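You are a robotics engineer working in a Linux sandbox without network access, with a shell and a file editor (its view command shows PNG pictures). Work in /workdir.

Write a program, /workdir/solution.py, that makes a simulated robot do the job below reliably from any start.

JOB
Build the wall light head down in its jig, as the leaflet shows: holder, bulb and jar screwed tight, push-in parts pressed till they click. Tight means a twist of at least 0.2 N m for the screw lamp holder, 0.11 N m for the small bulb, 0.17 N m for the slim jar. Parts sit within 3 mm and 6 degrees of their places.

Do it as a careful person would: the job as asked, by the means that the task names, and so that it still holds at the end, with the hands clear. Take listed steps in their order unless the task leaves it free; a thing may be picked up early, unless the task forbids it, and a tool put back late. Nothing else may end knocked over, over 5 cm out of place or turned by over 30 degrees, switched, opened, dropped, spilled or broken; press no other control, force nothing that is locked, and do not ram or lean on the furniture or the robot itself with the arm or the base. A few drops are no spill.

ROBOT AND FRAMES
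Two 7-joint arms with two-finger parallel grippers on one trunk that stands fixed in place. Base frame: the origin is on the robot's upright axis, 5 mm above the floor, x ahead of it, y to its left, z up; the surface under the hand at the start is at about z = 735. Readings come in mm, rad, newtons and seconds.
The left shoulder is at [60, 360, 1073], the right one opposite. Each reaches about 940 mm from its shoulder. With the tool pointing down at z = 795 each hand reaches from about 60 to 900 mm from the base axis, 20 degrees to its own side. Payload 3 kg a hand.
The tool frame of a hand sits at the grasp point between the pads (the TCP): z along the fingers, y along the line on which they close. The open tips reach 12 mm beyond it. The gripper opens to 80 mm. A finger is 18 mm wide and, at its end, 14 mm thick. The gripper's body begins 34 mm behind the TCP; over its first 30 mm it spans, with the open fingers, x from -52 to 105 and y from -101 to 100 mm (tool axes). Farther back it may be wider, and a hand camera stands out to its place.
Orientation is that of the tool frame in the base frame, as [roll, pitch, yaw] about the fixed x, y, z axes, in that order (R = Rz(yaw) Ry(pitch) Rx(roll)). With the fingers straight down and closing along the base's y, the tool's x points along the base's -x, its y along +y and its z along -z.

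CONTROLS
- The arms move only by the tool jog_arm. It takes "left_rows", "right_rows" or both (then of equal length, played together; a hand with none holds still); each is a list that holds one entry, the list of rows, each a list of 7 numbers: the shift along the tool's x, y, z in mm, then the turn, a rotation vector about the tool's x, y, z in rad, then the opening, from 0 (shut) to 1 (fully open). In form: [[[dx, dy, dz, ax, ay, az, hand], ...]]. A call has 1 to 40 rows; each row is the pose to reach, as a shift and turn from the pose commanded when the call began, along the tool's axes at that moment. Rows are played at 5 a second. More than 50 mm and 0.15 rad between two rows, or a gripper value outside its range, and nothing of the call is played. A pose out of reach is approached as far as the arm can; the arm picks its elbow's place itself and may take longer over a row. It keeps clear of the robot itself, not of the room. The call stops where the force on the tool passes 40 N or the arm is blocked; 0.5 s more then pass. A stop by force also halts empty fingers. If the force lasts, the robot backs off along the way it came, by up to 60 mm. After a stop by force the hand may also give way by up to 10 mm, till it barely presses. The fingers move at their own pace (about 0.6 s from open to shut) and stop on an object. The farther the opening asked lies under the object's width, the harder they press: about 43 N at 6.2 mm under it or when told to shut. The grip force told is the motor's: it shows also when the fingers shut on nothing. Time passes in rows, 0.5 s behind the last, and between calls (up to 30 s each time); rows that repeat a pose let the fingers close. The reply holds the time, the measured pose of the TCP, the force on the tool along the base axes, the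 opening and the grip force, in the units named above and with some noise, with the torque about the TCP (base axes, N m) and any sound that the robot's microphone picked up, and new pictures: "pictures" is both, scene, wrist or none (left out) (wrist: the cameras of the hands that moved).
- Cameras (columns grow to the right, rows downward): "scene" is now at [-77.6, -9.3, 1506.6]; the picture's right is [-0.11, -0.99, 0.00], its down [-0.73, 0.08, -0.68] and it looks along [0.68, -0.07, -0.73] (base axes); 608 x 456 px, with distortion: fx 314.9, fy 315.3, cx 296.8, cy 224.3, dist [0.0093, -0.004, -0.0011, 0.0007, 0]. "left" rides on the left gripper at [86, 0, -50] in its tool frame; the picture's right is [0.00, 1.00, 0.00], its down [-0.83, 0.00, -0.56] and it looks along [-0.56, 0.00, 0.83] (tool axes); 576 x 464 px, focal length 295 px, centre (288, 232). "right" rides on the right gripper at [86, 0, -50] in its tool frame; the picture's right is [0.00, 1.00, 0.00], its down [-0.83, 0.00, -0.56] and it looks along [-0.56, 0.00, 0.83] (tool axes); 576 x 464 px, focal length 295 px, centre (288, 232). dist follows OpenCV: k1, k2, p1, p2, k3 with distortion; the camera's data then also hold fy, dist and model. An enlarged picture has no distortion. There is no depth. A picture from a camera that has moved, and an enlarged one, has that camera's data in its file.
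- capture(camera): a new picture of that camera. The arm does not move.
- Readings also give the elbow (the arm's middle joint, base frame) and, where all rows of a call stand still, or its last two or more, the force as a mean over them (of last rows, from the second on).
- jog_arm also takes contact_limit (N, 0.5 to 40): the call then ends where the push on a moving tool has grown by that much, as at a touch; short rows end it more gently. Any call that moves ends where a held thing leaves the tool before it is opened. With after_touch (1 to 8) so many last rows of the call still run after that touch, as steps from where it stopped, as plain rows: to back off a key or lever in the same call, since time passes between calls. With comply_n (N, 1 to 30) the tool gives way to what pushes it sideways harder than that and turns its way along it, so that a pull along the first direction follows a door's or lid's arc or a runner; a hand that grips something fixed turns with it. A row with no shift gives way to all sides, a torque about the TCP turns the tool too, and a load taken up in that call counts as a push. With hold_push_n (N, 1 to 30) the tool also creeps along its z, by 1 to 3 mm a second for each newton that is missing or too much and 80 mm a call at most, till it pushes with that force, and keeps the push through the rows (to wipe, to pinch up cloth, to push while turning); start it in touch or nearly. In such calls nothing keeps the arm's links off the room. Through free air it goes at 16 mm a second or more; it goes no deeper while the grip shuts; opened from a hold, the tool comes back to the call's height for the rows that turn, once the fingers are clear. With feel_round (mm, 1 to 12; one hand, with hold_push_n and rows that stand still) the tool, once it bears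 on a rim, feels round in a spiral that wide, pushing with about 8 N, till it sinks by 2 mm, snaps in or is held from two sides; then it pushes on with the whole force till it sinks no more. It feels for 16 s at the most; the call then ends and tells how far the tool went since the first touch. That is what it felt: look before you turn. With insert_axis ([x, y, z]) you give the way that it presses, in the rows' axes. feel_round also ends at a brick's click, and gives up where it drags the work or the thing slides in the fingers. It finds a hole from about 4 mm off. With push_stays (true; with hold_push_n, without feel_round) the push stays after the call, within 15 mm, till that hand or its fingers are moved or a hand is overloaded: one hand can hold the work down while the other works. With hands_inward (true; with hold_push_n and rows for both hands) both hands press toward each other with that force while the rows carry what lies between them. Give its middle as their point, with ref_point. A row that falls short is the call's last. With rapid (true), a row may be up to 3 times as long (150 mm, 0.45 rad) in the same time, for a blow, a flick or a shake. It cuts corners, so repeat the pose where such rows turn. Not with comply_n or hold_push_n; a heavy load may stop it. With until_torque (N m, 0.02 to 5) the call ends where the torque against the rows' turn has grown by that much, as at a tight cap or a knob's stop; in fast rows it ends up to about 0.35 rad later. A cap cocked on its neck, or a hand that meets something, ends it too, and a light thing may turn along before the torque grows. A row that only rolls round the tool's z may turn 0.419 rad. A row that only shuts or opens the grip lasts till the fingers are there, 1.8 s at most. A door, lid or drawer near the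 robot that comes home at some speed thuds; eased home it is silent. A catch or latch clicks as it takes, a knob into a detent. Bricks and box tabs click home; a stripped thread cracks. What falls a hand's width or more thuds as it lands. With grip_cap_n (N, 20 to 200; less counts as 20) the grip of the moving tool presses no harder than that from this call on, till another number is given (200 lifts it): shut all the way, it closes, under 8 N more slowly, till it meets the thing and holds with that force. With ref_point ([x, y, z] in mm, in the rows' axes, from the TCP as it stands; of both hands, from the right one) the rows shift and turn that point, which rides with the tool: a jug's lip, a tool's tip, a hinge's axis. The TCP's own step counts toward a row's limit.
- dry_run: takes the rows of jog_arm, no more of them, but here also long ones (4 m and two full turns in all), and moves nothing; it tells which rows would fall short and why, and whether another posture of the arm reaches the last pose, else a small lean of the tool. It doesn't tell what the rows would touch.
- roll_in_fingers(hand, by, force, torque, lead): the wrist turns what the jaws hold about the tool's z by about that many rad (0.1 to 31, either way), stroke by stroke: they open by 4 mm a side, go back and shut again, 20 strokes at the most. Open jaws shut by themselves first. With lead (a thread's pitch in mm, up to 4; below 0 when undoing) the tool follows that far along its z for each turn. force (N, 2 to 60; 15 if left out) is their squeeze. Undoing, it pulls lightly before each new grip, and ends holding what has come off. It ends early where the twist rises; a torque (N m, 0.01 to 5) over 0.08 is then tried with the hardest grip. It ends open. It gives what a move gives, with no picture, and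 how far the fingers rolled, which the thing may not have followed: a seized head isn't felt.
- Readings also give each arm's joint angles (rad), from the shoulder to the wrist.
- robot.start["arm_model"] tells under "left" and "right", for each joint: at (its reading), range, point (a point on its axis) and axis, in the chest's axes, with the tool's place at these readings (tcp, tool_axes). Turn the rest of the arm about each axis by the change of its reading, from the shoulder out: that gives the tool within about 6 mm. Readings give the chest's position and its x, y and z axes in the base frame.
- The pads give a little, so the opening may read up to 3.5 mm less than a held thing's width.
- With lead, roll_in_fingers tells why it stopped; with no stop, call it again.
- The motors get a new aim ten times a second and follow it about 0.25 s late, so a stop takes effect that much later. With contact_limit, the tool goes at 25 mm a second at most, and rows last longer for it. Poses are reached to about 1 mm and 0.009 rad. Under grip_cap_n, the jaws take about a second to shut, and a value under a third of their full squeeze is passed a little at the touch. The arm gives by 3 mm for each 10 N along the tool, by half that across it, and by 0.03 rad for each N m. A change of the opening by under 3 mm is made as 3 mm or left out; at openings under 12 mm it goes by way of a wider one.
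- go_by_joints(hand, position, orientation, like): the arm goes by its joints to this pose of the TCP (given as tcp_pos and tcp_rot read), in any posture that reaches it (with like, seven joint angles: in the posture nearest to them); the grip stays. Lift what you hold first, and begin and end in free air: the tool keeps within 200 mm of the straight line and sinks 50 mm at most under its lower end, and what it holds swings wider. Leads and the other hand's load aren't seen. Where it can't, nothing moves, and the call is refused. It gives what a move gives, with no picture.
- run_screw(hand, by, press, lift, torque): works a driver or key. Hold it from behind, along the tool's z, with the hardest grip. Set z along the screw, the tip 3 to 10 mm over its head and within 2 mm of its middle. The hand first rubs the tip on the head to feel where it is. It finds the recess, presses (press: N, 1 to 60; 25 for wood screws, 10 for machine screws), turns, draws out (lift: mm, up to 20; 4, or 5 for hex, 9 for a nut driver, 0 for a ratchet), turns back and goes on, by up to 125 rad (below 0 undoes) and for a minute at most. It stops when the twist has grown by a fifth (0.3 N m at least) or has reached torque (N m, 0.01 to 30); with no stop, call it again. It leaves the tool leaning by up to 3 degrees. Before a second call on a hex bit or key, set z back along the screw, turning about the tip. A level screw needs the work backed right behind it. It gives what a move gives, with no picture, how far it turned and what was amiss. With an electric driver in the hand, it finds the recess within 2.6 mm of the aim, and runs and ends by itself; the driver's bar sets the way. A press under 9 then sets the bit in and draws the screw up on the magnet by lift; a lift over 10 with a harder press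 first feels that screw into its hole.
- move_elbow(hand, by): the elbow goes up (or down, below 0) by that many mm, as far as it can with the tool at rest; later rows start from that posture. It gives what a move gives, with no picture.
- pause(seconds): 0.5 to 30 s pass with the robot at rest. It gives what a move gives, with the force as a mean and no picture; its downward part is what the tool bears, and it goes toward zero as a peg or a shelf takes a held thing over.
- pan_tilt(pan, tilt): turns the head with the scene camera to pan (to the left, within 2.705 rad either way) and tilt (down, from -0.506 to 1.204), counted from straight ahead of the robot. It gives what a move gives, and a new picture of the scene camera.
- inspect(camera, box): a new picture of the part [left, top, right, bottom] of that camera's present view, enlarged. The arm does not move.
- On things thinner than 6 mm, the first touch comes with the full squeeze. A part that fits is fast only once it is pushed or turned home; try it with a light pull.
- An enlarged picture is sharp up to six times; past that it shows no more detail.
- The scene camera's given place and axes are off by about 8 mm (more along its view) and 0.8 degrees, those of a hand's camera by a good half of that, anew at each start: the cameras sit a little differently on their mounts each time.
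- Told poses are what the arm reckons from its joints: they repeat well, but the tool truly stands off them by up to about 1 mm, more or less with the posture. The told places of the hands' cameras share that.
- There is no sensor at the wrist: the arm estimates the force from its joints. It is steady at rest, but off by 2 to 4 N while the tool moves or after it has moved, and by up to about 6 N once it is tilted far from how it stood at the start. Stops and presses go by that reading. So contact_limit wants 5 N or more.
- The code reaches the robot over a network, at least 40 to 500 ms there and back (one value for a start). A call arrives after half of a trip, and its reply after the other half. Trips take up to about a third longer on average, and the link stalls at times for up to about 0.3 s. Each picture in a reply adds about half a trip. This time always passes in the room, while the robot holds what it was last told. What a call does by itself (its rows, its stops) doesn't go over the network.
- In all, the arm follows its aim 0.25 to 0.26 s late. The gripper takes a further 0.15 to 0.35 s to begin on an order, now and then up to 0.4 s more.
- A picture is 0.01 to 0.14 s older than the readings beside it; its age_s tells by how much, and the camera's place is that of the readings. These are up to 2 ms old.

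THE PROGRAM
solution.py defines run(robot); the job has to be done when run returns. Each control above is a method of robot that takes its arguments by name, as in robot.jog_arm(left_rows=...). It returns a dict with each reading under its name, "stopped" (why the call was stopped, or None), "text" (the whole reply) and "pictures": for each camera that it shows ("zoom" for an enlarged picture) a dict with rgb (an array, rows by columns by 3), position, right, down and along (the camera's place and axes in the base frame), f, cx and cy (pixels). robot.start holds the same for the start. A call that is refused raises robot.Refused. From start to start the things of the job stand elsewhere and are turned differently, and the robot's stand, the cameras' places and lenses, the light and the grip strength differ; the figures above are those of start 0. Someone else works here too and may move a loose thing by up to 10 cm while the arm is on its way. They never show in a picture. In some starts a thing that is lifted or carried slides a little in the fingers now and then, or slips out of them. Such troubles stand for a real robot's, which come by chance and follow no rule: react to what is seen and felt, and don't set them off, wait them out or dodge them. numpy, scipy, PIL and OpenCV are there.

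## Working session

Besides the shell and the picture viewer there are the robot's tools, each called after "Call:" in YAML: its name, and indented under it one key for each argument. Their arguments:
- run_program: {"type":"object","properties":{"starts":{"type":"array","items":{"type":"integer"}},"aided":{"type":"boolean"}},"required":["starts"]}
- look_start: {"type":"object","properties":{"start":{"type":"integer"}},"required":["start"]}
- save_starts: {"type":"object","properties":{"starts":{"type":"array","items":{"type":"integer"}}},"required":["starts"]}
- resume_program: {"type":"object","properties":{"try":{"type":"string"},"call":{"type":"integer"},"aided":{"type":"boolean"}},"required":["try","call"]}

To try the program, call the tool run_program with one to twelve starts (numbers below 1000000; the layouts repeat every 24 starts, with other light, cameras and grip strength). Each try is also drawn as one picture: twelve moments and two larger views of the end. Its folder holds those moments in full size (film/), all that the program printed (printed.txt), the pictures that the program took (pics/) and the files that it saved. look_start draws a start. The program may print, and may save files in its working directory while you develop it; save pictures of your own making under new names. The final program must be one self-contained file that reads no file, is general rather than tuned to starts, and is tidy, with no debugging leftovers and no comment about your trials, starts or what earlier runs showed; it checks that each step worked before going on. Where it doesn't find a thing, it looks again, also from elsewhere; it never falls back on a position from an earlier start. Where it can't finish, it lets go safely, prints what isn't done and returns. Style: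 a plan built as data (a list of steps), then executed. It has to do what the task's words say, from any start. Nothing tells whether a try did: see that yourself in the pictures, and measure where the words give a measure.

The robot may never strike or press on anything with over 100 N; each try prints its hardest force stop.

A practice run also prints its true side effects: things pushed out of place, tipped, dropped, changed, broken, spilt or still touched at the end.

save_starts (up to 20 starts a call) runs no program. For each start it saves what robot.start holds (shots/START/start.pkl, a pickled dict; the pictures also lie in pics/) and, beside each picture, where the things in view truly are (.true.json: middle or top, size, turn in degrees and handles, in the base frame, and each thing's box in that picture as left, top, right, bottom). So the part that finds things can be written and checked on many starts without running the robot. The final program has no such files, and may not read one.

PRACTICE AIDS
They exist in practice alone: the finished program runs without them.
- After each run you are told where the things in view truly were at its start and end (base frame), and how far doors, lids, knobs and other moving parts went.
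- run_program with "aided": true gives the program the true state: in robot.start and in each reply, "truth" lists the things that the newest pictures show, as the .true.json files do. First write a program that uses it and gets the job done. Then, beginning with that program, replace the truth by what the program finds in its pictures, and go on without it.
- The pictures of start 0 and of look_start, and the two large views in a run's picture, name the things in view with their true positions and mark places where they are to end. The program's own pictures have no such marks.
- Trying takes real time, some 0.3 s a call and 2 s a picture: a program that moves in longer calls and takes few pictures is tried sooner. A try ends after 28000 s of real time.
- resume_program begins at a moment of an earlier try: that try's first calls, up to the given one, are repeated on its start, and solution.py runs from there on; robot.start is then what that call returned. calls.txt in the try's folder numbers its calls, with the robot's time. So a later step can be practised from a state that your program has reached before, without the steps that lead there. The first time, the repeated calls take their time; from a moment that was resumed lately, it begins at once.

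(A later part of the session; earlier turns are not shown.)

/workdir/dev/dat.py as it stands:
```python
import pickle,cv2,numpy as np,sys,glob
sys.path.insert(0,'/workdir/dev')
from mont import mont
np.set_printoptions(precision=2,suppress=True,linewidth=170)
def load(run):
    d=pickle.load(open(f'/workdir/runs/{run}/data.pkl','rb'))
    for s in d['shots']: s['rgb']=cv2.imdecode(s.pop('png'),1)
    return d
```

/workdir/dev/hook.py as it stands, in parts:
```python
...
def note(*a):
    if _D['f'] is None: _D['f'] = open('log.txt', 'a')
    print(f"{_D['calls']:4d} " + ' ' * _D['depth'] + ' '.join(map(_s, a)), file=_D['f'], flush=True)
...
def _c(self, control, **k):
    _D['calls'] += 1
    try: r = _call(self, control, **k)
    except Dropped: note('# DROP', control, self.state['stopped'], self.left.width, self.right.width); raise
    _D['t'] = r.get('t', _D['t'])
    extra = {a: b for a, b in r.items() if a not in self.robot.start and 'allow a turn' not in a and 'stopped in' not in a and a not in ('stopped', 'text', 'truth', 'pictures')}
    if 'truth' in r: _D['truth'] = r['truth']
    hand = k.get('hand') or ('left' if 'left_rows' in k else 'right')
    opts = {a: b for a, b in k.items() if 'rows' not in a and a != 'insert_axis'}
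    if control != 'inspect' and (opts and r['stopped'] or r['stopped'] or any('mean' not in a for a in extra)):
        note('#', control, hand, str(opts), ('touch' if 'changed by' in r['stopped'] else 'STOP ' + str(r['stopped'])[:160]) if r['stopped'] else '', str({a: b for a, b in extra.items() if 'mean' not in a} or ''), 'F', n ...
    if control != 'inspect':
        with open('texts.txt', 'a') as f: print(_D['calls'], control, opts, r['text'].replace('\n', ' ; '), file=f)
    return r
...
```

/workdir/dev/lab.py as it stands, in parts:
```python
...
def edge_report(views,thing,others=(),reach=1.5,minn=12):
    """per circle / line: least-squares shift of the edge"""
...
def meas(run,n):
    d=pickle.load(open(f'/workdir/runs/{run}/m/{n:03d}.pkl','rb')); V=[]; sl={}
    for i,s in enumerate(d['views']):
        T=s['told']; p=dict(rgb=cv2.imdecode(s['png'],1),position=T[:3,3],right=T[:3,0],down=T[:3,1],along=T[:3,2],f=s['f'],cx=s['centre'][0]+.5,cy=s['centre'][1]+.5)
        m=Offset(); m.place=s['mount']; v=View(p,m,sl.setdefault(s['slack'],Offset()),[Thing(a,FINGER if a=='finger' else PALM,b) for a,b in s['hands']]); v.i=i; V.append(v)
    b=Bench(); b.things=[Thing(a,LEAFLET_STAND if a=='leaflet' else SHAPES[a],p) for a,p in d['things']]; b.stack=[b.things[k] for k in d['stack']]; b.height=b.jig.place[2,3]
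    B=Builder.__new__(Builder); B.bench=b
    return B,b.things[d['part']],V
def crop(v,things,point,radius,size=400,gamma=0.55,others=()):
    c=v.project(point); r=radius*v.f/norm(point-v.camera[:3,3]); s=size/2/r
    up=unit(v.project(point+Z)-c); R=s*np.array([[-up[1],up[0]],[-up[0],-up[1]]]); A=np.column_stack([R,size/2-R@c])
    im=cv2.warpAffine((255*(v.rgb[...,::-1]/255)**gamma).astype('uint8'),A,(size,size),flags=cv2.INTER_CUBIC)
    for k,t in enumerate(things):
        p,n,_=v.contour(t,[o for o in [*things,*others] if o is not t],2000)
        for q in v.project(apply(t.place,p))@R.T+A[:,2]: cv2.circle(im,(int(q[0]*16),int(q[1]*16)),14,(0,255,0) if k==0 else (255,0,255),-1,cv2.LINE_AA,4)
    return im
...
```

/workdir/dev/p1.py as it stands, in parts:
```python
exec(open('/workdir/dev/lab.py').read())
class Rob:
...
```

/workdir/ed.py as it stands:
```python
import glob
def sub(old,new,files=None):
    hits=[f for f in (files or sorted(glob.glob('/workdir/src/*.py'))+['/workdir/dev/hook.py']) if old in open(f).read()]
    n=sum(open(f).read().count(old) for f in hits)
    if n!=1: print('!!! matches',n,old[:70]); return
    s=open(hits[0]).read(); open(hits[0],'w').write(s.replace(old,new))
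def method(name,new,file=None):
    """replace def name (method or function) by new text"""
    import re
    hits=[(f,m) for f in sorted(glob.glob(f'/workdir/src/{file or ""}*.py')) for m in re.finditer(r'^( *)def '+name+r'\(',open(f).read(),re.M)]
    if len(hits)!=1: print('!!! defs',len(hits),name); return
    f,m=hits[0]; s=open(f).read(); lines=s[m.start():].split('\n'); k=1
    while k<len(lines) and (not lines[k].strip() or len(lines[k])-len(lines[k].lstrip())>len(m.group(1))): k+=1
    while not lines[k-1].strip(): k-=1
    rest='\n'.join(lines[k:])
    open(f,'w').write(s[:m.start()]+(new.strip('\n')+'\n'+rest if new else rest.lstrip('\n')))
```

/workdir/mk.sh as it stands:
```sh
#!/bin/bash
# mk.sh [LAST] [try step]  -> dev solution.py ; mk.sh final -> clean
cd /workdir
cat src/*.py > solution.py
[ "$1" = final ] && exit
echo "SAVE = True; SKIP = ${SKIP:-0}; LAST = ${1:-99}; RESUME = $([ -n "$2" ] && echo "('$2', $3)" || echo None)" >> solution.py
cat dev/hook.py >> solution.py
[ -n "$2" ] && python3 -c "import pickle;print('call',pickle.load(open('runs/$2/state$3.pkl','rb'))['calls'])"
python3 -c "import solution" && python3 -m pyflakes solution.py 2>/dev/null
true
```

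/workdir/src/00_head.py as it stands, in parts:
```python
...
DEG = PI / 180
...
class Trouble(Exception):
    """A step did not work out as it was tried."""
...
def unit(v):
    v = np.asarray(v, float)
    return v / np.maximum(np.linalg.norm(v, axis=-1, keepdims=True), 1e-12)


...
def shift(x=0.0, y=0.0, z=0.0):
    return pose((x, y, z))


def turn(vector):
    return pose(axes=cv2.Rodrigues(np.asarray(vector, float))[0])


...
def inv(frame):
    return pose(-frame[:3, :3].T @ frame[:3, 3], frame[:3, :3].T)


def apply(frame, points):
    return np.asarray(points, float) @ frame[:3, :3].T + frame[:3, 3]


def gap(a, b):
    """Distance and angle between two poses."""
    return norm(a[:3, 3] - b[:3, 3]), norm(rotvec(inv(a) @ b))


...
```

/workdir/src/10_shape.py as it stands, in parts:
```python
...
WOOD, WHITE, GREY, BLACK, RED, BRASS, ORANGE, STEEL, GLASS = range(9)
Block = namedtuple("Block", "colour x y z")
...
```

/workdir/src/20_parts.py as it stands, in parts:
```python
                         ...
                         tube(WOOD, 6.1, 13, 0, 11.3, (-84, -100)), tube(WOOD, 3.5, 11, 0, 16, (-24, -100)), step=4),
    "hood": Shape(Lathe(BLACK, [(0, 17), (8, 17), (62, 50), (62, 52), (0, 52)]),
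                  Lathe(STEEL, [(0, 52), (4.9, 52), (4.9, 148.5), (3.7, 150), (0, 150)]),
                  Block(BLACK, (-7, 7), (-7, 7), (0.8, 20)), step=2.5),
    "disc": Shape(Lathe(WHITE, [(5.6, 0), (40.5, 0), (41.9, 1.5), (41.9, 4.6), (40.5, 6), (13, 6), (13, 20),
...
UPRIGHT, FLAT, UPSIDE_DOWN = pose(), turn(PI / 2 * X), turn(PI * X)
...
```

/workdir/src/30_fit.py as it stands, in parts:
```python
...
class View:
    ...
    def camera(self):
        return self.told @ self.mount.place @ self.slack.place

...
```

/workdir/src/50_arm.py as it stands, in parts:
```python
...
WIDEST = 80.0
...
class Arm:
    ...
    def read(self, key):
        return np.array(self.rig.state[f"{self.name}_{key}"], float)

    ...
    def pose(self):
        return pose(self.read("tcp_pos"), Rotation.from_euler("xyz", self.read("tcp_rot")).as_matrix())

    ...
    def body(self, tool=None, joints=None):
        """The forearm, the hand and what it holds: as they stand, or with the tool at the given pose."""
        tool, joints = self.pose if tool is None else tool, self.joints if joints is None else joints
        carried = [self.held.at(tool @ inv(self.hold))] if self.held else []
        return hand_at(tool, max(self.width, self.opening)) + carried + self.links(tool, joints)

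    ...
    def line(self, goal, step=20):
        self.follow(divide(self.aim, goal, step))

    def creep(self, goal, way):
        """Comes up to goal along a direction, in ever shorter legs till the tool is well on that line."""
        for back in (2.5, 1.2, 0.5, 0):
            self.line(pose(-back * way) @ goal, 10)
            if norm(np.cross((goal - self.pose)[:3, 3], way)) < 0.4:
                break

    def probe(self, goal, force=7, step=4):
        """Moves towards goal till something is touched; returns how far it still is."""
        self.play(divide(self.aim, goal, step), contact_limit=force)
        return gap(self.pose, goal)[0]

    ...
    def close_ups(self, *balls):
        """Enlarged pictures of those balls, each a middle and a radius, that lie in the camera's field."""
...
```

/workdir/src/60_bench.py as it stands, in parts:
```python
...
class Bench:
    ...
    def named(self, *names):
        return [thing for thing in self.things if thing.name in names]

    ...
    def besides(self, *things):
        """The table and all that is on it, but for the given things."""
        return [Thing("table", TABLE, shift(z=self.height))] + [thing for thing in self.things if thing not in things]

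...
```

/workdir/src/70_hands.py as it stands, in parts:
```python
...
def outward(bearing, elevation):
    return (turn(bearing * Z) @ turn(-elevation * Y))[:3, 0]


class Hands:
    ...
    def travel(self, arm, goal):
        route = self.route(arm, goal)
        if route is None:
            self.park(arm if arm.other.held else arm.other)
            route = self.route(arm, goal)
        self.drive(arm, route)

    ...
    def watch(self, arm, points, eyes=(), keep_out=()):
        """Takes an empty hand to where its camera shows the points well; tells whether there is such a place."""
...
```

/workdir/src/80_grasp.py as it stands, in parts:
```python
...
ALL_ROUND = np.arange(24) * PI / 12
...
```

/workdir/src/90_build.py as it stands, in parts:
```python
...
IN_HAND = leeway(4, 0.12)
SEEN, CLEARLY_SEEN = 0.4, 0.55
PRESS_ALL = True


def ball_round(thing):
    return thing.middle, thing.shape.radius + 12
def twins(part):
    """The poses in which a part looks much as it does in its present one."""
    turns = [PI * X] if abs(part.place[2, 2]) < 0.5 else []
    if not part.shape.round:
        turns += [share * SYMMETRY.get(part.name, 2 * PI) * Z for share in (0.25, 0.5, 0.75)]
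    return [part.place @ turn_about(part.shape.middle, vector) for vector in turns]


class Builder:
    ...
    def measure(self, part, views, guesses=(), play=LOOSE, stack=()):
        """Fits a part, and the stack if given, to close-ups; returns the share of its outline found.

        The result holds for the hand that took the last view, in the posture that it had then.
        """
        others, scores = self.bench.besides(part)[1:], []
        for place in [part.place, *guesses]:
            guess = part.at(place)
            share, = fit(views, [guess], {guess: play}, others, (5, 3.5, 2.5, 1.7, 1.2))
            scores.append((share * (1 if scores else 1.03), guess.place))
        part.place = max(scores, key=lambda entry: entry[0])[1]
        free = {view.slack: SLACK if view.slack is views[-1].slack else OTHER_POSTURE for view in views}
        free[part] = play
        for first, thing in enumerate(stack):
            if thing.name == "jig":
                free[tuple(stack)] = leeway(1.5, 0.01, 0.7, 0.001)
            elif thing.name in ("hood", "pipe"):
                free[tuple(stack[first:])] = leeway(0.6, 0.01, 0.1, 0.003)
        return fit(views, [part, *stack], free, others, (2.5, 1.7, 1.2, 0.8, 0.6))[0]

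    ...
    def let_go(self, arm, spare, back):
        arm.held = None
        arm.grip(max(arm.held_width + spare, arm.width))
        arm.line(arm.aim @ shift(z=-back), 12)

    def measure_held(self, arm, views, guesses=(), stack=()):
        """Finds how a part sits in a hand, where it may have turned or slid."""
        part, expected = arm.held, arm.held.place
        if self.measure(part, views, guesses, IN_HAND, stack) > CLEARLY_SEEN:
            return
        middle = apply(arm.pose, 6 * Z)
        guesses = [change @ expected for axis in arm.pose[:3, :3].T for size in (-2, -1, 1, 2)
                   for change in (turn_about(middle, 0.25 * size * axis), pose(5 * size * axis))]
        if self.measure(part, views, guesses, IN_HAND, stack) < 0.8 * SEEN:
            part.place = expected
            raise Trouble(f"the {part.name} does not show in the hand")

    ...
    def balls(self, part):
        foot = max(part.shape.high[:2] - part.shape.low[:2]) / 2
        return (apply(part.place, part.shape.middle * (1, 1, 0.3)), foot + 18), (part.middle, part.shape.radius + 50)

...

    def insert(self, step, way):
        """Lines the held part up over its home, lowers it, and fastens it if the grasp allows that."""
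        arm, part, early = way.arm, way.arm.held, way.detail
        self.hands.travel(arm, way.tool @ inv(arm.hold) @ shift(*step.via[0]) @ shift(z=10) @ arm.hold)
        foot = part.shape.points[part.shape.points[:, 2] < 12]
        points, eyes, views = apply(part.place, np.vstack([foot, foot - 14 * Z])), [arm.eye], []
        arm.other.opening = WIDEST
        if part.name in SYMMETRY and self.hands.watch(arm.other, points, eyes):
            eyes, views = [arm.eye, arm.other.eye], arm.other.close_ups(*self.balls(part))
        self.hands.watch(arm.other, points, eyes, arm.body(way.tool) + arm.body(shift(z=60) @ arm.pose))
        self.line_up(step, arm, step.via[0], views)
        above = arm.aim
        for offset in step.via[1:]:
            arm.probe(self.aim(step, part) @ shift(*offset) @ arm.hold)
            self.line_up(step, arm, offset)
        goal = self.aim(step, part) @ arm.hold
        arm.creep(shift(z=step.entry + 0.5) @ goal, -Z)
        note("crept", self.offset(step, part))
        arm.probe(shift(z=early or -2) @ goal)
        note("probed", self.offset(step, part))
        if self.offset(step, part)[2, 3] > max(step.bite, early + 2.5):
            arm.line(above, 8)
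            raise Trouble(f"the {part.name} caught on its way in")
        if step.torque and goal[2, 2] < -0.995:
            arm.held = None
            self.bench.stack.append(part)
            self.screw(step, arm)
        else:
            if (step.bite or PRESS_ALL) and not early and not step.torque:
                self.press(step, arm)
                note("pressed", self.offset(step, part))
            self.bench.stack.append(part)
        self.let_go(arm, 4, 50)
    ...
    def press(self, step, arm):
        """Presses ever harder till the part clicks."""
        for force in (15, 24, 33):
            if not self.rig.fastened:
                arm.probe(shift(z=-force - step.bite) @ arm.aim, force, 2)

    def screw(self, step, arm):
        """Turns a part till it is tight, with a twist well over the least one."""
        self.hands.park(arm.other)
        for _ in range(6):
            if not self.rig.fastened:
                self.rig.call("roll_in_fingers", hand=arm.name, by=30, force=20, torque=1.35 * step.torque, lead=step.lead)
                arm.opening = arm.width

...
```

View /workdir/v/a.png

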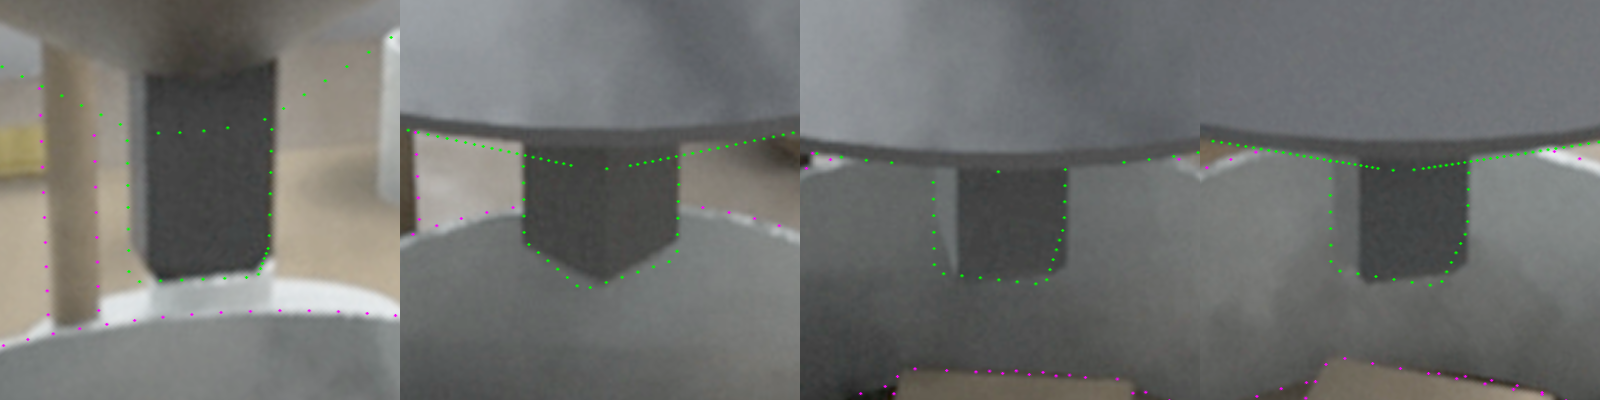

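```bash
cd /workdir && cat > /tmp/e.py <<'E'
from ed import *
sub('[(0, 17), (8, 17), (62, 50), (62, 52), (0, 52)]','[(0, 25), (8, 25), (62, 50), (62, 52), (0, 52)]')
sub('Block(BLACK, (-7, 7), (-7, 7), (0.8, 20))','Block(BLACK, (-7, 7), (-7, 7), (1.6, 27)), Block(BLACK, (-5.5, 5.5), (-5.5, 5.5), (0, 1.6))')
sub('''    if not part.shape.round:
        turns +=''','''    if not part.shape.round and part.name != "hood":
        turns +=''')
sub('''        others, scores = self.bench.besides(part)[1:], []
''','''        others, scores = self.bench.besides(part)[1:], []
        if part.name == "hood":  # its small square foot shows too little of how it is turned
            play = np.append(play[:5], 0.001)
''')
method('line_up','''
    def line_up(self, step, arm, offset):
        """Brings the held part to an offset from its home, as both cameras show it."""
        part = arm.held
        for _ in range(4):
            self.measure_held(arm, [*arm.other.close_ups(*self.balls(part)), *arm.close_ups(*self.balls(part))], self.bench.stack)
            goal = self.aim(step, part) @ shift(*offset)
            if np.less(gap(part.place, goal), (2.5, 0.04)).all():
                return
            arm.line(goal @ arm.hold, 8)

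    def lower(self, step, arm, early):
        """Lowers the held part gently; where it catches, tries again close by. Tells whether it went in."""
        aim, height = self.aim(step, arm.held), step.entry
        for nudge in TWISTS if step.part == "hood" else NUDGES:
            goal = aim @ nudge @ arm.hold
            arm.creep(shift(z=height + 0.5) @ goal, -Z)
            arm.probe(shift(z=early or -3) @ goal)
            note("probed", self.offset(step, arm.held))
            height = self.offset(step, arm.held)[2, 3]
            if height < max(step.bite, early + 2.5):
                return True
        return False
''')
method('insert','''
    def insert(self, step, way):
        """Lines the held part up over its home, lowers it, and fastens it if the grasp allows that."""
        arm, part, early = way.arm, way.arm.held, way.detail
        self.hands.travel(arm, way.tool @ inv(arm.hold) @ shift(*step.via[0]) @ shift(z=10) @ arm.hold)
        foot = part.shape.points[part.shape.points[:, 2] < 12]
        arm.other.opening = WIDEST
        self.hands.watch(arm.other, apply(part.place, np.vstack([foot, foot - 14 * Z])), [arm.eye],
                         arm.body(way.tool) + arm.body(shift(z=60) @ arm.pose))
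        self.line_up(step, arm, step.via[0])
        above = arm.aim
        for offset in step.via[1:]:
            arm.probe(self.aim(step, part) @ shift(*offset) @ arm.hold)
            self.line_up(step, arm, offset)
        if not self.lower(step, arm, early):
            arm.line(above, 8)
            raise Trouble(f"the {part.name} caught on its way in")
        self.bench.stack.append(part)
        arm.held = None
        if step.torque and arm.pose[2, 2] < -0.995:
            self.screw(step, arm)
        elif (step.bite or PRESS_ALL) and not step.torque and not early:
            self.press(step, arm)
        self.let_go(arm, 4, 50)
''')
sub('def measure_held(self, arm, views, guesses=(), stack=()):','def measure_held(self, arm, views, stack=()):')
sub('if self.measure(part, views, guesses, IN_HAND, stack) > CLEARLY_SEEN','if self.measure(part, views, [], IN_HAND, stack) > CLEARLY_SEEN')
sub('PRESS_ALL = True\n','''PRESS_ALL = True
NUDGES = [UPRIGHT] + [pose(1.2 * outward(bearing, 0)) for bearing in ALL_ROUND[::4]]
TWISTS = [turn(angle * DEG * Z) for angle in sorted(range(-40, 50, 5), key=abs)]
''')
E
python3 -c "exec(open('/tmp/e.py').read())"; SKIP=1 ./mk.sh; cat > /tmp/a.py <<'E'
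exec(open('/workdir/dev/lab.py').read())
for n in (3,7,9):
    B,p,V=meas('013_start13',n); s=B.measure(p,V,[],IN_HAND,B.bench.stack); print(round(s,2),end=' '); edge_report(V,p,B.bench.things,minn=30)
E
python3 /tmp/a.py
```

```text
0.71 hood rim@0,0 r62 z50 n214: -0.01 -0.05 e0.06 | rim@0,0 r62 z52 n440: 0.01 -0.00 e0.05 | side@0,0 r4.9 z52 n239: 0.00 0.00 e0.11 | side@0,0 r8 z25 n73: 1.21 0.00 e0.42
0.73 hood rim@0,0 r62 z50 n212: -0.01 0.01 e0.08 | rim@0,0 r62 z52 n487: 0.02 -0.03 e0.04 | side@0,0 r4.9 z52 n292: 0.01 0.00 e0.10 | side@0,0 r8 z25 n96: 1.48 0.00 e0.53
0.74 hood rim@0,0 r62 z50 n214: -0.02 0.00 e0.09 | rim@0,0 r62 z52 n485: 0.02 -0.02 e0.04 | side@0,0 r4.9 z52 n291: -0.00 0.00 e0.10 | side@0,0 r8 z25 n96: 1.40 0.00 e0.53
```

```bash
cd /workdir && python3 -c "
from ed import *
sub('[(0, 25), (8, 25), (62, 50)','[(0, 24), (8, 24), (62, 50)')" && SKIP=1 ./mk.sh
```

```text
(no output)
```

Call:
run_program:
  starts: [14,15,16,18,19,20]
  aided: true

```text
start 14: the program ran to its end; ended at 4302 s after 2867 calls; force stops 0; side effects: wl bush on the floor; wl bulb is still touched; picture: runs/015_start14/film.png
truly, at the start (base frame, mm): lamp jig middle [554.0, -101.0, 783.0], turned -42.0 degrees; cone hood middle [692.0, 265.0, 818.0], turned -94.0 degrees; centring disc middle [784.0, 79.0, 749.0], turned -70.0 degrees; centring disc middle [658.0, 122.0, 753.0], turned 155.0 degrees; spacer tube middle [572.0, 226.0, 765.0], turned -94.0 degrees; drilled lid middle [567.0, 302.0, 751.0], turned -94.0 degrees; sealing sleeve middle [520.0, 221.0, 754.0], turned 91.0 degrees; bracket pipe middle [795.0, -394.0, 789.0], turned -95.0 degrees; wall plate middle [557.0, -479.0, 793.0], turned -91.0 degrees; screw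 lamp holder middle [492.0, 302.0, 762.0], turned -94.0 degrees; small bulb middle [461.0, 114.0, 759.0], turned 94.0 degrees; slim jar middle [687.0, -474.0, 791.0], turned -91.0 degrees; trim collar middle [556.0, -303.0, 756.0], turned -91.0 degrees; lever connector middle [428.0, -376.0, 750.0], turned -177.0 degrees; lever connector middle [493.0, -526.0, 745.0], turned -90.0 degrees; bracket cover middle [524.0, -412.0, 763.0], turned 103.0 degrees
truly, at the end (base frame, mm): lamp jig middle [554.0, -101.0, 783.0], turned -42.0 degrees; cone hood middle [546.0, -94.0, 827.0], turned -132.0 degrees; centring disc middle [547.0, -94.0, 878.0], turned -136.0 degrees; centring disc middle [547.0, -94.0, 814.0], turned 140.0 degrees; spacer tube middle [547.0, -94.0, 846.0], turned -119.0 degrees; drilled lid middle [547.0, -94.0, 896.0], turned -52.0 degrees; sealing sleeve middle [547.0, -94.0, 902.0], turned 39.0 degrees; bracket pipe middle [564.0, -110.0, 859.0], turned -42.0 degrees; wall plate middle [609.0, -151.0, 854.0], turned -42.0 degrees; screw lamp holder middle [547.0, -94.0, 910.0], turned -145.0 degrees; small bulb middle [496.0, 203.0, 852.0], turned 25.0 degrees; slim jar middle [687.0, -474.0, 791.0], turned -91.0 degrees; trim collar middle [556.0, -303.0, 756.0], turned -91.0 degrees; lever connector middle [493.0, -526.0, 745.0], turned -90.0 degrees; bracket cover middle [598.0, -141.0, 858.0], turned -42.0 degrees; cable bush middle [67.0, -807.0, 3.0], turned 123.0 degrees
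SKIPPED connector there is no way to take the connector
SKIPPED grommet the grommet was not found
SKIPPED plate the plate does not go home
SKIPPED bulb the left hand fell short: stopped in row 2 (left hand): the arm was blocked (forearm on something outside); the commanded pose is now the measured one
CRASH Trouble('the left hand fell short: stopped in row 2 (left hand): the arm was blocked (forearm on som
step 14 t 4302 cpu 1063

start 15: the program ran to its end; ended at 2592 s after 1564 calls; force stops 4, the hardest at 42 N; side effects: none; picture: runs/015_start15/film.png
truly, at the start (base frame, mm): lamp jig middle [621.0, -12.0, 787.0], turned 94.0 degrees; cone hood middle [622.0, 355.0, 822.0], turned -89.0 degrees; centring disc middle [689.0, 161.0, 757.0], turned -57.0 degrees; centring disc middle [531.0, 208.0, 757.0], turned -89.0 degrees; spacer tube middle [522.0, 340.0, 769.0], turned 121.0 degrees; drilled lid middle [509.0, 412.0, 754.0], turned 156.0 degrees; sealing sleeve middle [457.0, 300.0, 758.0], turned 159.0 degrees; bracket pipe middle [680.0, -283.0, 802.0], turned 99.0 degrees; wall plate middle [548.0, -433.0, 797.0], turned -85.0 degrees; screw lamp holder middle [419.0, 374.0, 765.0], turned -89.0 degrees; small bulb middle [366.0, 183.0, 753.0], turned -122.0 degrees; slim jar middle [676.0, -413.0, 794.0], turned -85.0 degrees; trim collar middle [494.0, -223.0, 759.0], turned 87.0 degrees; lever connector middle [372.0, -239.0, 748.0], turned 179.0 degrees; lever connector middle [477.0, -384.0, 754.0], turned -15.0 degrees; bracket cover middle [575.0, -371.0, 767.0], turned 111.0 degrees
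truly, at the end (base frame, mm): lamp jig middle [621.0, -12.0, 787.0], turned 94.0 degrees; cone hood middle [621.0, -22.0, 831.0], turned -88.0 degrees; centring disc middle [622.0, -22.0, 818.0], turned -91.0 degrees; centring disc middle [622.0, -21.0, 882.0], turned -102.0 degrees; spacer tube middle [622.0, -21.0, 850.0], turned 86.0 degrees; drilled lid middle [622.0, -21.0, 899.0], turned -166.0 degrees; bracket pipe middle [621.0, 2.0, 863.0], turned 93.0 degrees; wall plate middle [618.0, 62.0, 857.0], turned 93.0 degrees; slim jar middle [621.0, -22.0, 942.0], turned 32.0 degrees; trim collar middle [622.0, -22.0, 924.0], turned 93.0 degrees; lever connector middle [372.0, -239.0, 748.0], turned 179.0 degrees; bracket cover middle [618.0, 47.0, 862.0], turned 93.0 degrees; cable bush middle [632.0, 48.0, 885.0], turned 70.0 degrees; lamp stack board middle [542.0, 292.0, 762.0], turned -89.0 degrees; wall light leaflet middle [912.0, 93.0, 870.0], turned -88.0 degrees; lamp body board middle [559.0, -334.0, 752.0], turned -85.0 degrees
SKIPPED connector there is no way to take the connector
SKIPPED plate the plate slipped out of the right hand
SKIPPED pin there is no way to take the pin
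SKIPPED collar the collar does not go home
step 16 t 2592 cpu 355

start 16: the program ran to its end; ended at 2457 s after 1597 calls; force stops 1, the hardest at 41 N; side effects: wl bulb on the floor; picture: runs/015_start16/film.png
truly, at the start (base frame, mm): lamp jig middle [486.0, -99.0, 784.0], turned -126.0 degrees; cone hood middle [608.0, 213.0, 819.0], turned -97.0 degrees; centring disc middle [643.0, 74.0, 754.0], turned -15.0 degrees; centring disc middle [497.0, 81.0, 754.0], turned -97.0 degrees; spacer tube middle [515.0, 193.0, 766.0], turned 31.0 degrees; drilled lid middle [487.0, 289.0, 751.0], turned -65.0 degrees; sealing sleeve middle [437.0, 218.0, 755.0], turned -62.0 degrees; bracket pipe middle [592.0, -332.0, 799.0], turned 173.0 degrees; wall plate middle [415.0, -519.0, 794.0], turned -97.0 degrees; screw lamp holder middle [415.0, 294.0, 757.0], turned -38.0 degrees; small bulb middle [401.0, 136.0, 759.0], turned 75.0 degrees; slim jar middle [597.0, -530.0, 769.0], turned 74.0 degrees; trim collar middle [413.0, -304.0, 756.0], turned -136.0 degrees; lever connector middle [311.0, -260.0, 747.0], turned 89.0 degrees; lever connector middle [358.0, -447.0, 751.0], turned 2.0 degrees; bracket cover middle [429.0, -450.0, 764.0], turned -97.0 degrees
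truly, at the end (base frame, mm): lamp jig middle [486.0, -99.0, 784.0], turned -126.0 degrees; cone hood middle [492.0, -91.0, 828.0], turned -128.0 degrees; centring disc middle [492.0, -91.0, 815.0], turned -45.0 degrees; centring disc middle [492.0, -91.0, 879.0], turned -118.0 degrees; spacer tube middle [492.0, -91.0, 847.0], turned 8.0 degrees; drilled lid middle [491.0, -91.0, 896.0], turned -39.0 degrees; sealing sleeve middle [491.0, -91.0, 903.0], turned -47.0 degrees; bracket pipe middle [477.0, -110.0, 860.0], turned -127.0 degrees; wall plate middle [440.0, -157.0, 854.0], turned -127.0 degrees; small bulb middle [525.0, -638.0, 9.0], turned -111.0 degrees; slim jar middle [492.0, -91.0, 942.0], turned -132.0 degrees; trim collar middle [491.0, -92.0, 922.0], turned -137.0 degrees; lever connector middle [358.0, -447.0, 751.0], turned -98.0 degrees; bracket cover middle [450.0, -147.0, 859.0], turned -127.0 degrees; cable bush middle [438.0, -138.0, 882.0], turned 76.0 degrees; locking peg middle [565.0, -603.0, 742.0], turned 153.0 degrees
SKIPPED connector there is no way to take the connector
SKIPPED plate the plate does not go home
SKIPPED pin there is no way to take the pin
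SKIPPED bulb the arms are in each other's way
SKIPPED jar the jar does not go home
SKIPPED collar the collar does not go home
step 16 t 2457 cpu 383

start 18: the program ran to its end; ended at 2159 s after 1509 calls; force stops 4, the hardest at 90 N; side effects: none; picture: runs/015_start18/film.png
truly, at the start (base frame, mm): lamp jig middle [671.0, -67.0, 790.0], turned -116.0 degrees; cone hood middle [761.0, 313.0, 825.0], turned -98.0 degrees; centring disc middle [790.0, 133.0, 760.0], turned -100.0 degrees; centring disc middle [648.0, 182.0, 760.0], turned -98.0 degrees; spacer tube middle [668.0, 297.0, 772.0], turned -61.0 degrees; drilled lid middle [640.0, 358.0, 757.0], turned -98.0 degrees; sealing sleeve middle [542.0, 285.0, 761.0], turned 16.0 degrees; bracket pipe middle [779.0, -312.0, 805.0], turned -55.0 degrees; wall plate middle [611.0, -430.0, 800.0], turned -95.0 degrees; screw lamp holder middle [544.0, 374.0, 763.0], turned -92.0 degrees; small bulb middle [520.0, 172.0, 765.0], turned 123.0 degrees; slim jar middle [751.0, -466.0, 776.0], turned -156.0 degrees; trim collar middle [621.0, -254.0, 762.0], turned -95.0 degrees; lever connector middle [463.0, -348.0, 751.0], turned 168.0 degrees; lever connector middle [509.0, -191.0, 757.0], turned 81.0 degrees; bracket cover middle [622.0, -360.0, 770.0], turned -95.0 degrees
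truly, at the end (base frame, mm): lamp jig middle [671.0, -67.0, 790.0], turned -116.0 degrees; cone hood middle [675.0, -58.0, 834.0], turned -118.0 degrees; centring disc middle [676.0, -58.0, 885.0], turned -117.0 degrees; centring disc middle [676.0, -58.0, 821.0], turned -121.0 degrees; spacer tube middle [676.0, -58.0, 853.0], turned -95.0 degrees; drilled lid middle [676.0, -58.0, 902.0], turned -91.0 degrees; bracket pipe middle [666.0, -79.0, 866.0], turned -116.0 degrees; wall plate middle [639.0, -133.0, 860.0], turned -116.0 degrees; slim jar middle [675.0, -58.0, 946.0], turned 42.0 degrees; trim collar middle [676.0, -58.0, 928.0], turned -95.0 degrees; lever connector middle [463.0, -348.0, 751.0], turned 168.0 degrees; bracket cover middle [646.0, -120.0, 865.0], turned -116.0 degrees; cable bush middle [633.0, -114.0, 888.0], turned -118.0 degrees; locking peg middle [564.0, -465.0, 752.0], turned -83.0 degrees; lamp body board middle [639.0, -334.0, 755.0], turned -95.0 degrees; wall light leaflet middle [1021.0, -1.0, 874.0], turned -85.0 degrees
SKIPPED connector there is no way to take the connector
SKIPPED plate the plate does not go home
SKIPPED pin there is no way to take the pin
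SKIPPED collar the right hand fell short: stopped in row 6 (right hand): the force on the tool passed its limit at 63 N (the readings are from after the stop); the commanded pose is now the measured one
step 16 t 2158 cpu 379

start 19: the program ran to its end; ended at 2610 s after 1686 calls; force stops 0; side effects: none; picture: runs/015_start19/film.png
truly, at the start (base frame, mm): lamp jig middle [506.0, 74.0, 781.0], turned -24.0 degrees; cone hood middle [575.0, 421.0, 816.0], turned -85.0 degrees; centring disc middle [696.0, 296.0, 747.0], turned -135.0 degrees; centring disc middle [509.0, 278.0, 751.0], turned -171.0 degrees; spacer tube middle [598.0, 335.0, 763.0], turned -132.0 degrees; drilled lid middle [446.0, 437.0, 749.0], turned -85.0 degrees; sealing sleeve middle [375.0, 372.0, 752.0], turned 73.0 degrees; bracket pipe middle [769.0, -195.0, 787.0], turned -78.0 degrees; wall plate middle [558.0, -360.0, 791.0], turned -81.0 degrees; screw lamp holder middle [388.0, 290.0, 755.0], turned 73.0 degrees; small bulb middle [409.0, 201.0, 751.0], turned -39.0 degrees; slim jar middle [678.0, -358.0, 767.0], turned 70.0 degrees; trim collar middle [526.0, -187.0, 754.0], turned -81.0 degrees; lever connector middle [416.0, -123.0, 742.0], turned 104.0 degrees; lever connector middle [457.0, -263.0, 748.0], turned -86.0 degrees; bracket cover middle [552.0, -290.0, 761.0], turned -81.0 degrees
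truly, at the end (base frame, mm): lamp jig middle [506.0, 74.0, 781.0], turned -24.0 degrees; cone hood middle [497.0, 78.0, 825.0], turned -115.0 degrees; centring disc middle [497.0, 78.0, 812.0], turned -165.0 degrees; centring disc middle [498.0, 78.0, 876.0], turned 166.0 degrees; spacer tube middle [497.0, 78.0, 844.0], turned -163.0 degrees; sealing sleeve middle [467.0, 294.0, 752.0], turned 98.0 degrees; bracket pipe middle [519.0, 69.0, 857.0], turned -23.0 degrees; wall plate middle [575.0, 44.0, 852.0], turned -23.0 degrees; slim jar middle [497.0, 78.0, 937.0], turned 51.0 degrees; trim collar middle [498.0, 78.0, 919.0], turned -72.0 degrees; lever connector middle [654.0, 568.0, 742.0], turned -86.0 degrees; bracket cover middle [561.0, 51.0, 856.0], turned -23.0 degrees; cable bush middle [555.0, 38.0, 879.0], turned -80.0 degrees; locking peg middle [612.0, -285.0, 748.0], turned -20.0 degrees; lamp body board middle [562.0, -260.0, 747.0], turned -81.0 degrees; wall light leaflet middle [893.0, 109.0, 865.0], turned -84.0 degrees
SKIPPED sleeve the sleeve does not show in the hand
SKIPPED connector the connector caught on its way in
SKIPPED plate the plate does not go home
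SKIPPED pin there is no way to take the pin
SKIPPED collar the collar does not go home
step 16 t 2610 cpu 387

start 20: the program ran to its end; ended at 2410 s after 1315 calls; force stops 5, the hardest at 69 N; side effects: wl jar is still touched; picture: runs/015_start20/film.png
truly, at the start (base frame, mm): lamp jig middle [627.0, 118.0, 797.0], turned -86.0 degrees; cone hood middle [676.0, 477.0, 832.0], turned -90.0 degrees; centring disc middle [721.0, 332.0, 767.0], turned 66.0 degrees; centring disc middle [598.0, 305.0, 767.0], turned -173.0 degrees; spacer tube middle [578.0, 411.0, 779.0], turned -87.0 degrees; drilled lid middle [549.0, 505.0, 765.0], turned -90.0 degrees; sealing sleeve middle [461.0, 452.0, 768.0], turned -115.0 degrees; bracket pipe middle [785.0, -95.0, 812.0], turned 67.0 degrees; wall plate middle [615.0, -277.0, 807.0], turned -86.0 degrees; screw lamp holder middle [483.0, 531.0, 771.0], turned -114.0 degrees; small bulb middle [434.0, 308.0, 767.0], turned -174.0 degrees; slim jar middle [784.0, -237.0, 782.0], turned 61.0 degrees; trim collar middle [598.0, -102.0, 770.0], turned -86.0 degrees; lever connector middle [499.0, -87.0, 774.0], turned -86.0 degrees; lever connector middle [457.0, -139.0, 760.0], turned -176.0 degrees; bracket cover middle [615.0, -207.0, 777.0], turned -86.0 degrees
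truly, at the end (base frame, mm): lamp jig middle [627.0, 118.0, 797.0], turned -86.0 degrees; cone hood middle [627.0, 128.0, 841.0], turned -86.0 degrees; centring disc middle [627.0, 128.0, 828.0], turned 35.0 degrees; centring disc middle [627.0, 128.0, 892.0], turned 170.0 degrees; spacer tube middle [627.0, 128.0, 860.0], turned -122.0 degrees; drilled lid middle [627.0, 127.0, 910.0], turned -84.0 degrees; sealing sleeve middle [626.0, 128.0, 916.0], turned -122.0 degrees; bracket pipe middle [629.0, 105.0, 873.0], turned -86.0 degrees; wall plate middle [632.0, 45.0, 868.0], turned -86.0 degrees; screw lamp holder middle [627.0, 128.0, 924.0], turned -87.0 degrees; small bulb middle [627.0, 128.0, 954.0], turned -80.0 degrees; slim jar middle [627.0, 128.0, 953.0], turned 39.0 degrees; trim collar middle [627.0, 128.0, 935.0], turned -59.0 degrees; lever connector middle [646.0, 61.0, 857.0], turned -86.0 degrees; lever connector middle [457.0, -139.0, 760.0], turned -176.0 degrees; bracket cover middle [632.0, 59.0, 872.0], turned -86.0 degrees
SKIPPED connector there is no way to take the connector
SKIPPED plate the plate does not go home
SKIPPED collar the left hand fell short: stopped in row 6 (left hand): the force on the tool passed its limit at 65 N (the readings are from after the stop); the commanded pose is now the measured one
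step 16 t 2410 cpu 320
```

```bash
cd /workdir; cat > tr <<'E'
#!/usr/bin/env python3
# tr runprefix : per start, per step: troubles and sounds
import sys,re,glob,collections
for f in sorted(glob.glob(f'/workdir/runs/{sys.argv[1]}*/log.txt'),key=lambda f:int(f.split('start')[1].split('/')[0])):
    steps=collections.OrderedDict(); cur='look'
    for l in open(f):
        m=re.search(r'===== step (\d+) (\w+)',l)
        if m: cur=m[1]+m[2][:4]
        ev=steps.setdefault(cur,[])
        m=re.search(r'TROUBLE (\w+) (.*)',l)
        if m and m[1]!='carry_out': ev.append(m[1]+':'+re.sub(r'the |stopped in row \d+ \(\w+ hand\): |; the commanded.*| \(the readings.*?\)|force on the tool passed its ','',m[2])[:70])
        m=re.search(r"'heard': '([^']*)",l)
        if m and (len(sys.argv)>2 or m[1]!='snap'): ev.append(m[1].upper())
        elif re.search(r"STOP.*passed its limit at (\d+)",l): ev.append('F'+re.search(r"limit at (\d+)",l)[1])
        for w in ('lay_down','WOULD MEET','drive_home','CRASH','nudge_aside','stand_up'):
            if re.search(r'^ *\d+ +'+w,l): ev.append(w)
        if ' probed ' in l: ev.append('probe')
    out=[]
    for k,ev in steps.items():
        c=collections.Counter(ev)
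        if c['probe']<=1: del c['probe']
        if c: out.append(k+' '+', '.join(a+(f' x{n}' if n>1 else '') for a,n in c.items()))
    print(f.split('/')[-2][4:],' | '.join(out))
E
chmod +x tr; ./tr 015 snap
```

```text
start14 0hood insert:hood slipped out of left hand, probe x19, insert:hood caught on its way in | 8conn THUD, THUD, THUD, THUD, SNAP, let_go:left hand fell short: None | 9conn pick_up:there is no way to take connector x4 | 10cove SNAP | 11grom locate:grommet was not found x4 | 12plat probe x3, drive_home x12 | 13pin drive_home, SNAP | 14bulb pass_on:left hand fell short: arm was blocked (forearm on something outside) x4, CRASH
start15 0hood F40 | 3disc insert:disc slipped out of left hand | 6slee take:sleeve is no longer where it was | 8conn SNAP | 9conn pick_up:there is no way to take connector x4 | 10cove SNAP | 11grom lay_down, WOULD MEET, probe x2, SNAP | 12plat pick_up:plate slipped out of right hand, probe x2, drive_home x11, F42 x3 | 13pin pick_up:there is no way to take pin x4 | 14bulb WOULD MEET | 16coll drive_home x12
start16 8conn lay_down, SNAP | 9conn pick_up:there is no way to take connector x4 | 10cove WOULD MEET x2, drive_home, SNAP | 11grom SNAP | 12plat drive_home x12, F41 | 13pin pick_up:there is no way to take pin x4 | 14bulb take:arms are in each other's way x4, THUD, THUD | 15jar THUD, drive_home x9 | 16coll drive_home x12
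start18 4lid F50 | 8conn SNAP | 9conn pick_up:there is no way to take connector x4 | 10cove SNAP | 11grom lay_down, take:grommet is no longer where it was, probe x2, SNAP | 12plat drive_home x12 | 13pin pick_up:there is no way to take pin x4 | 16coll drive_home x12, F71, drive_home:right hand fell short: limit at 71 N, F90, drive_home:right hand fell short: limit at 90 N, F63, drive_home:right hand fell short: limit at 63 N
start19 1disc pick_up:disc slipped out of left hand | 3disc pick_up:disc slipped out of left hand | 6slee line_up:sleeve does not show in hand x4 | 8conn probe x28, insert:connector caught on its way in x4, THUD, THUD | 9conn SNAP | 10cove SNAP | 11grom SNAP | 12plat drive_home x12 | 13pin pick_up:there is no way to take pin x4 | 16coll drive_home x12
start20 6slee F42 | 8conn SNAP | 9conn pick_up:there is no way to take connector x4 | 10cove SNAP | 11grom SNAP | 12plat drive_home x12 | 13pin lay_down, drive_home x2, SNAP | 16coll drive_home x6, F69, drive_home:left hand fell short: limit at 69 N, F58, drive_home:left hand fell short: limit at 58 N, F61, drive_home:left hand fell short: limit at 61 N, F65, drive_home:left hand fell short: limit at 65 N
```

```bash
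cd /workdir && ./lg 015_start18 16 | grep -v "touch" | head -24 | cut -c1-180; echo ...; grep -B7 "STOP.*limit at 90" runs/015_start18/log.txt | cut -c1-190; for s in 15 19 20 16; do ./lg 015_start$s 16 | grep "verify" | head -2; done;  for s in 15 18 19 20 16; do ./lg 015_start$s 12 | grep "verify\|probed" | head -3; done
```

```text
1283 ===== step 16 collar t=1859 cpu=341
1285 # jog_arm left {} {'stops so far': '1, the hardest at 50 N'} F [-0.9 -3.6 2.2] w 79.90
1287 # jog_arm right {} {'stops so far': '1, the hardest at 50 N'} F [-1.9 0.5 0.1] w 79.90
1290 # jog_arm right {} {'stops so far': '1, the hardest at 50 N'} F [-0.6 2.2 0.7] w 79.90
1293 # jog_arm right {} {'stops so far': '1, the hardest at 50 N'} F [-0.5 0.4 2. ] w 79.90
1294 m112 collar 3 share 0.85 moved [-0.2 0.8 0.3] 0.1deg truth err [-0. 0. 0.9] tilt 0.1/0
1294 pick -> (5.13 right <621.0 -254.0 775.1|-0.1 0.0 -131.5> (G(w60 t-0 z24) 74.00 <0.0 0.0 0.0|0.0 0.0 0.0> 4.00))
1296 # jog_arm right {} {'stops so far': '1, the hardest at 50 N'} F [-0.4 1.2 -0.3] w 79.90
1297 m113 collar 1 share 0.74 moved [ 0.4 -1.1 0.1] 0.2deg truth err [ 0.3 -1.1 1. ] tilt 0.1/0
1298 # jog_arm right {} {'stops so far': '1, the hardest at 50 N'} F [0. 0.2 1.4] w 74.10
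1299 # jog_arm right {'contact_limit': 7} {'stops so far': '1, the hardest at 50 N'} F [-0.9 -0.2 1.5] w 74.10
1300 # jog_arm right {} {'stops so far': '1, the hardest at 50 N'} F [-0.6 -0.1 1.1] w 58.80
1300 grip right 0 -> 58.80 29.00
1301 # jog_arm right {} {'stops so far': '1, the hardest at 50 N'} F [ 0.5 0.4 -0.3] w 58.80
1301 insert collar (5.10 right <676.4 -58.5 937.8|-0.1 0.2 -130.0> 22.32)
1303 # jog_arm right {} {'stops so far': '1, the hardest at 50 N'} F [ 0. -0.3 -0.7] w 58.80
1305 # jog_arm left {} {'stops so far': '1, the hardest at 50 N'} F [-0.3 -3.8 3.9] w 79.90
1309 m114 collar 4 share 0.83 moved [ 0.2 -0.9 0.4] 0.2deg truth err [ 0.4 -0.8 1.4] tilt 0.3/1
1310 # jog_arm right {} {'stops so far': '1, the hardest at 50 N'} F [-0.8 -1.2 1.2] w 58.80
1314 m115 collar 4 share 0.82 moved [-0.1 -0.1 -0.1] 0.1deg truth err [ 0.4 -1.3 0.8] tilt 0.3/1
1314 lower collar right 22.32
1315 # jog_arm right {} {'stops so far': '1, the hardest at 50 N'} F [-0.7 -0.2 0.3] w 58.80
1316 # jog_arm right {} {'stops so far': '1, the hardest at 50 N'} F [ 0.1 -0.6 -0.3] w 58.80
1317 # jog_arm right {'contact_limit': 7} {'stops so far': '1, the hardest at 50 N'} F [-0.9 0.3 0.1] w 58.80
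...
1401     # jog_arm left {}  {'stops so far': '2, the hardest at 71 N'} F [ 0.  -2.6  1. ] w 79.90
1401    watch -> True
1403    m121 collar 4 share 0.60 moved [ 1.4 -0.8  2.1] 0.2deg truth err [0.3 0.  0.1] tilt 0.1/0
1403    verify 0.60 <0.3 0.4 2.1|-0.1 0.3 0.0>
1403   drive_home collar collar
1403    finishing -> (1.30 right <653.1 -19.9 940.8|-20.5 -12.2 -59.4> G(w0 t24 z25))
1405    # jog_arm left {}  {'stops so far': '2, the hardest at 71 N'} F [-0.2 -3.2  0.8] w 79.90
1407    # jog_arm right {} STOP stopped in row 5 (right hand): the force on the tool passed its limit at 90 N (the readings are from after the stop); the commanded pose is now the measured o
1356 verify 0.53 <0.4 1.5 2.3|-1.3 0.7 -0.0>
1374 verify 0.56 <-0.1 0.1 2.3|0.3 -0.0 -0.0>
1502 verify 0.58 <0.6 -0.2 2.1|-0.0 0.2 -0.0>
1520 verify 0.47 <0.1 -0.2 3.0|0.1 -1.3 0.0>
1239 verify 0.55 <-0.8 -1.2 2.6|1.5 -0.9 0.0>
1257 verify 0.61 <0.1 -0.0 2.3|-0.2 -0.0 0.0>
1389 verify 0.53 <-0.2 0.5 1.1|-0.6 -0.2 0.0>
1407 verify 0.50 <-0.4 0.2 1.2|-0.4 -0.2 0.0>
950 probed <0.4 0.2 38.7|0.1 0.1 0.1>
954 probed <1.6 -0.7 -0.0|-0.3 -0.2 0.0>
967 verify 0.83 <-0.0 0.7 -0.7|2.2 1.5 -0.3>
853 probed <0.0 -0.3 -0.1|-0.0 -0.0 0.2>
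866 verify 0.82 <-0.1 0.8 -0.6|0.5 0.5 0.3>
882 verify 0.83 <0.0 0.8 -0.6|0.8 0.1 -0.3>
1037 probed <0.8 0.5 -0.2|-0.2 -0.1 -0.3>
1050 verify 0.74 <0.0 0.5 -0.5|0.1 1.5 0.1>
1068 verify 0.80 <-0.0 0.8 -0.9|1.7 1.2 0.3>
747 probed <-0.0 0.4 -0.6|-0.1 0.2 0.1>
760 verify 0.82 <0.6 0.6 -0.3|0.1 0.2 -0.3>
778 verify 0.82 <0.3 0.4 -0.3|0.4 0.6 -0.1>
818 probed <0.0 0.5 -0.3|-0.0 0.0 0.1>
831 verify 0.73 <0.1 0.1 -0.6|0.3 0.1 -0.2>
847 verify 0.74 <0.1 0.1 -0.9|0.8 0.1 -0.1>
```

```bash
cd /workdir && sed -i "s/and 'stopped in' not in a and/and 'stopped in' not in a and 'so far' not in a and/" dev/hook.py && sed -i "s/ find | res |/ find |so far.: .[0-9]+, the hardest at [0-9]+ N.. F| res |/" lg && cat > /tmp/a.py <<'E'
exec(open('/workdir/dev/lab.py').read())
np.set_printoptions(precision=2,suppress=True,linewidth=200)
ims=[]
for n in (114,116):
    B,p,V=meas('015_start18',n); s=B.measure(p,V,[],IN_HAND,[t for t in B.bench.stack if t is not p]); edge_report(V,p,B.bench.things,minn=30)
    ims+=[crop(v,[p,*B.bench.named('pipe')],apply(p.place,(0,0,8))+25*unit(np.cross(Z,v.camera[:3,3]-p.middle)),32,500,others=B.bench.things) for v in (V[:1] if n==114 else V[0:3:2])]
cv2.imwrite('v/a.png',np.hstack(ims))
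E
python3 /tmp/a.py; ./lg 015_start18 16 | sed -n 9,28p | cut -c1-150
```

```text
collar rim@0,0 r27.2 z24.6 n142: -0.08 -0.09 e0.04 | rim@0,0 r27.2 z7.5 n134: 0.37 -0.16 e0.15 | rim@0,0 r30 z24.6 n184: -0.07 0.06 e0.08 | rim@0,0 r39 z0 n82: -0.34 -0.13 e0.08 | rim@0,0 r41 z0 n70: 0.03 0.19 e0.04 | rim@0,0 r47 z10.3 n88: -0.16 0.18 e0.04 | rim@0,0 r47 z7 n211: -0.18 -0.23 e0.08 | side@0,0 r30 z10.3 n42: 0.28 0.00 e0.05
collar rim@0,0 r27.2 z24.6 n149: 0.14 0.09 e0.05 | rim@0,0 r30 z24.6 n81: 0.38 -0.30 e0.21 | rim@0,0 r47 z10.3 n178: 0.04 0.10 e0.09 | rim@0,0 r47 z7 n160: 0.02 -0.09 e0.05 | side@0,0 r30 z10.3 n56: 0.30 0.00 e0.11
1314 lower collar right 22.32
1317 probed <0.6 0.0 22.2|0.0 -0.2 -0.0>
1318 grip right 64 -> 63.90 0.10
1327 m116 collar 4 share 0.63 moved [-0.5 1.1 2.5] 0.1deg truth err [ 0.2 -0.2 0.3] tilt 0.2/0
1327 verify 0.63 <-0.2 -0.3 2.1|0.1 0.0 0.0>
1327 drive_home collar collar
1327 finishing -> (1.30 right <651.6 -19.4 941.0|-20.5 -12.3 -58.7> G(w0 t24 z25))
1330 press collar right
1334 grip right 0 -> 0.00 22.80
1343 m117 collar 4 share 0.62 moved [0.3 0.8 2.7] 0.4deg truth err [-0.3 0.3 0.8] tilt 0.3/0
1343 verify 0.62 <-0.3 0.1 2.2|0.0 -0.2 0.0>
1343 drive_home collar collar
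1343 finishing -> (1.30 right <652.7 -18.4 941.2|-20.9 -12.1 -59.4> G(w0 t24 z25))
1346 press collar right
1350 grip right 0 -> 0.00 22.70
1359 m118 collar 4 share 0.61 moved [-0.1 -0.4 2.1] 0.1deg truth err [0.4 0.6 0.7] tilt 0.1/0
1359 verify 0.61 <0.4 0.0 2.0|-0.0 0.3 -0.0>
1359 drive_home collar collar
1359 finishing -> (1.30 right <652.3 -19.3 941.4|-20.6 -12.2 -59.5> G(w0 t24 z25))
1361 TROUBLE drive_home the right hand fell short: stopped in row 6 (right hand): the force on the tool passed its limit at 71 N (the readings are fro
```

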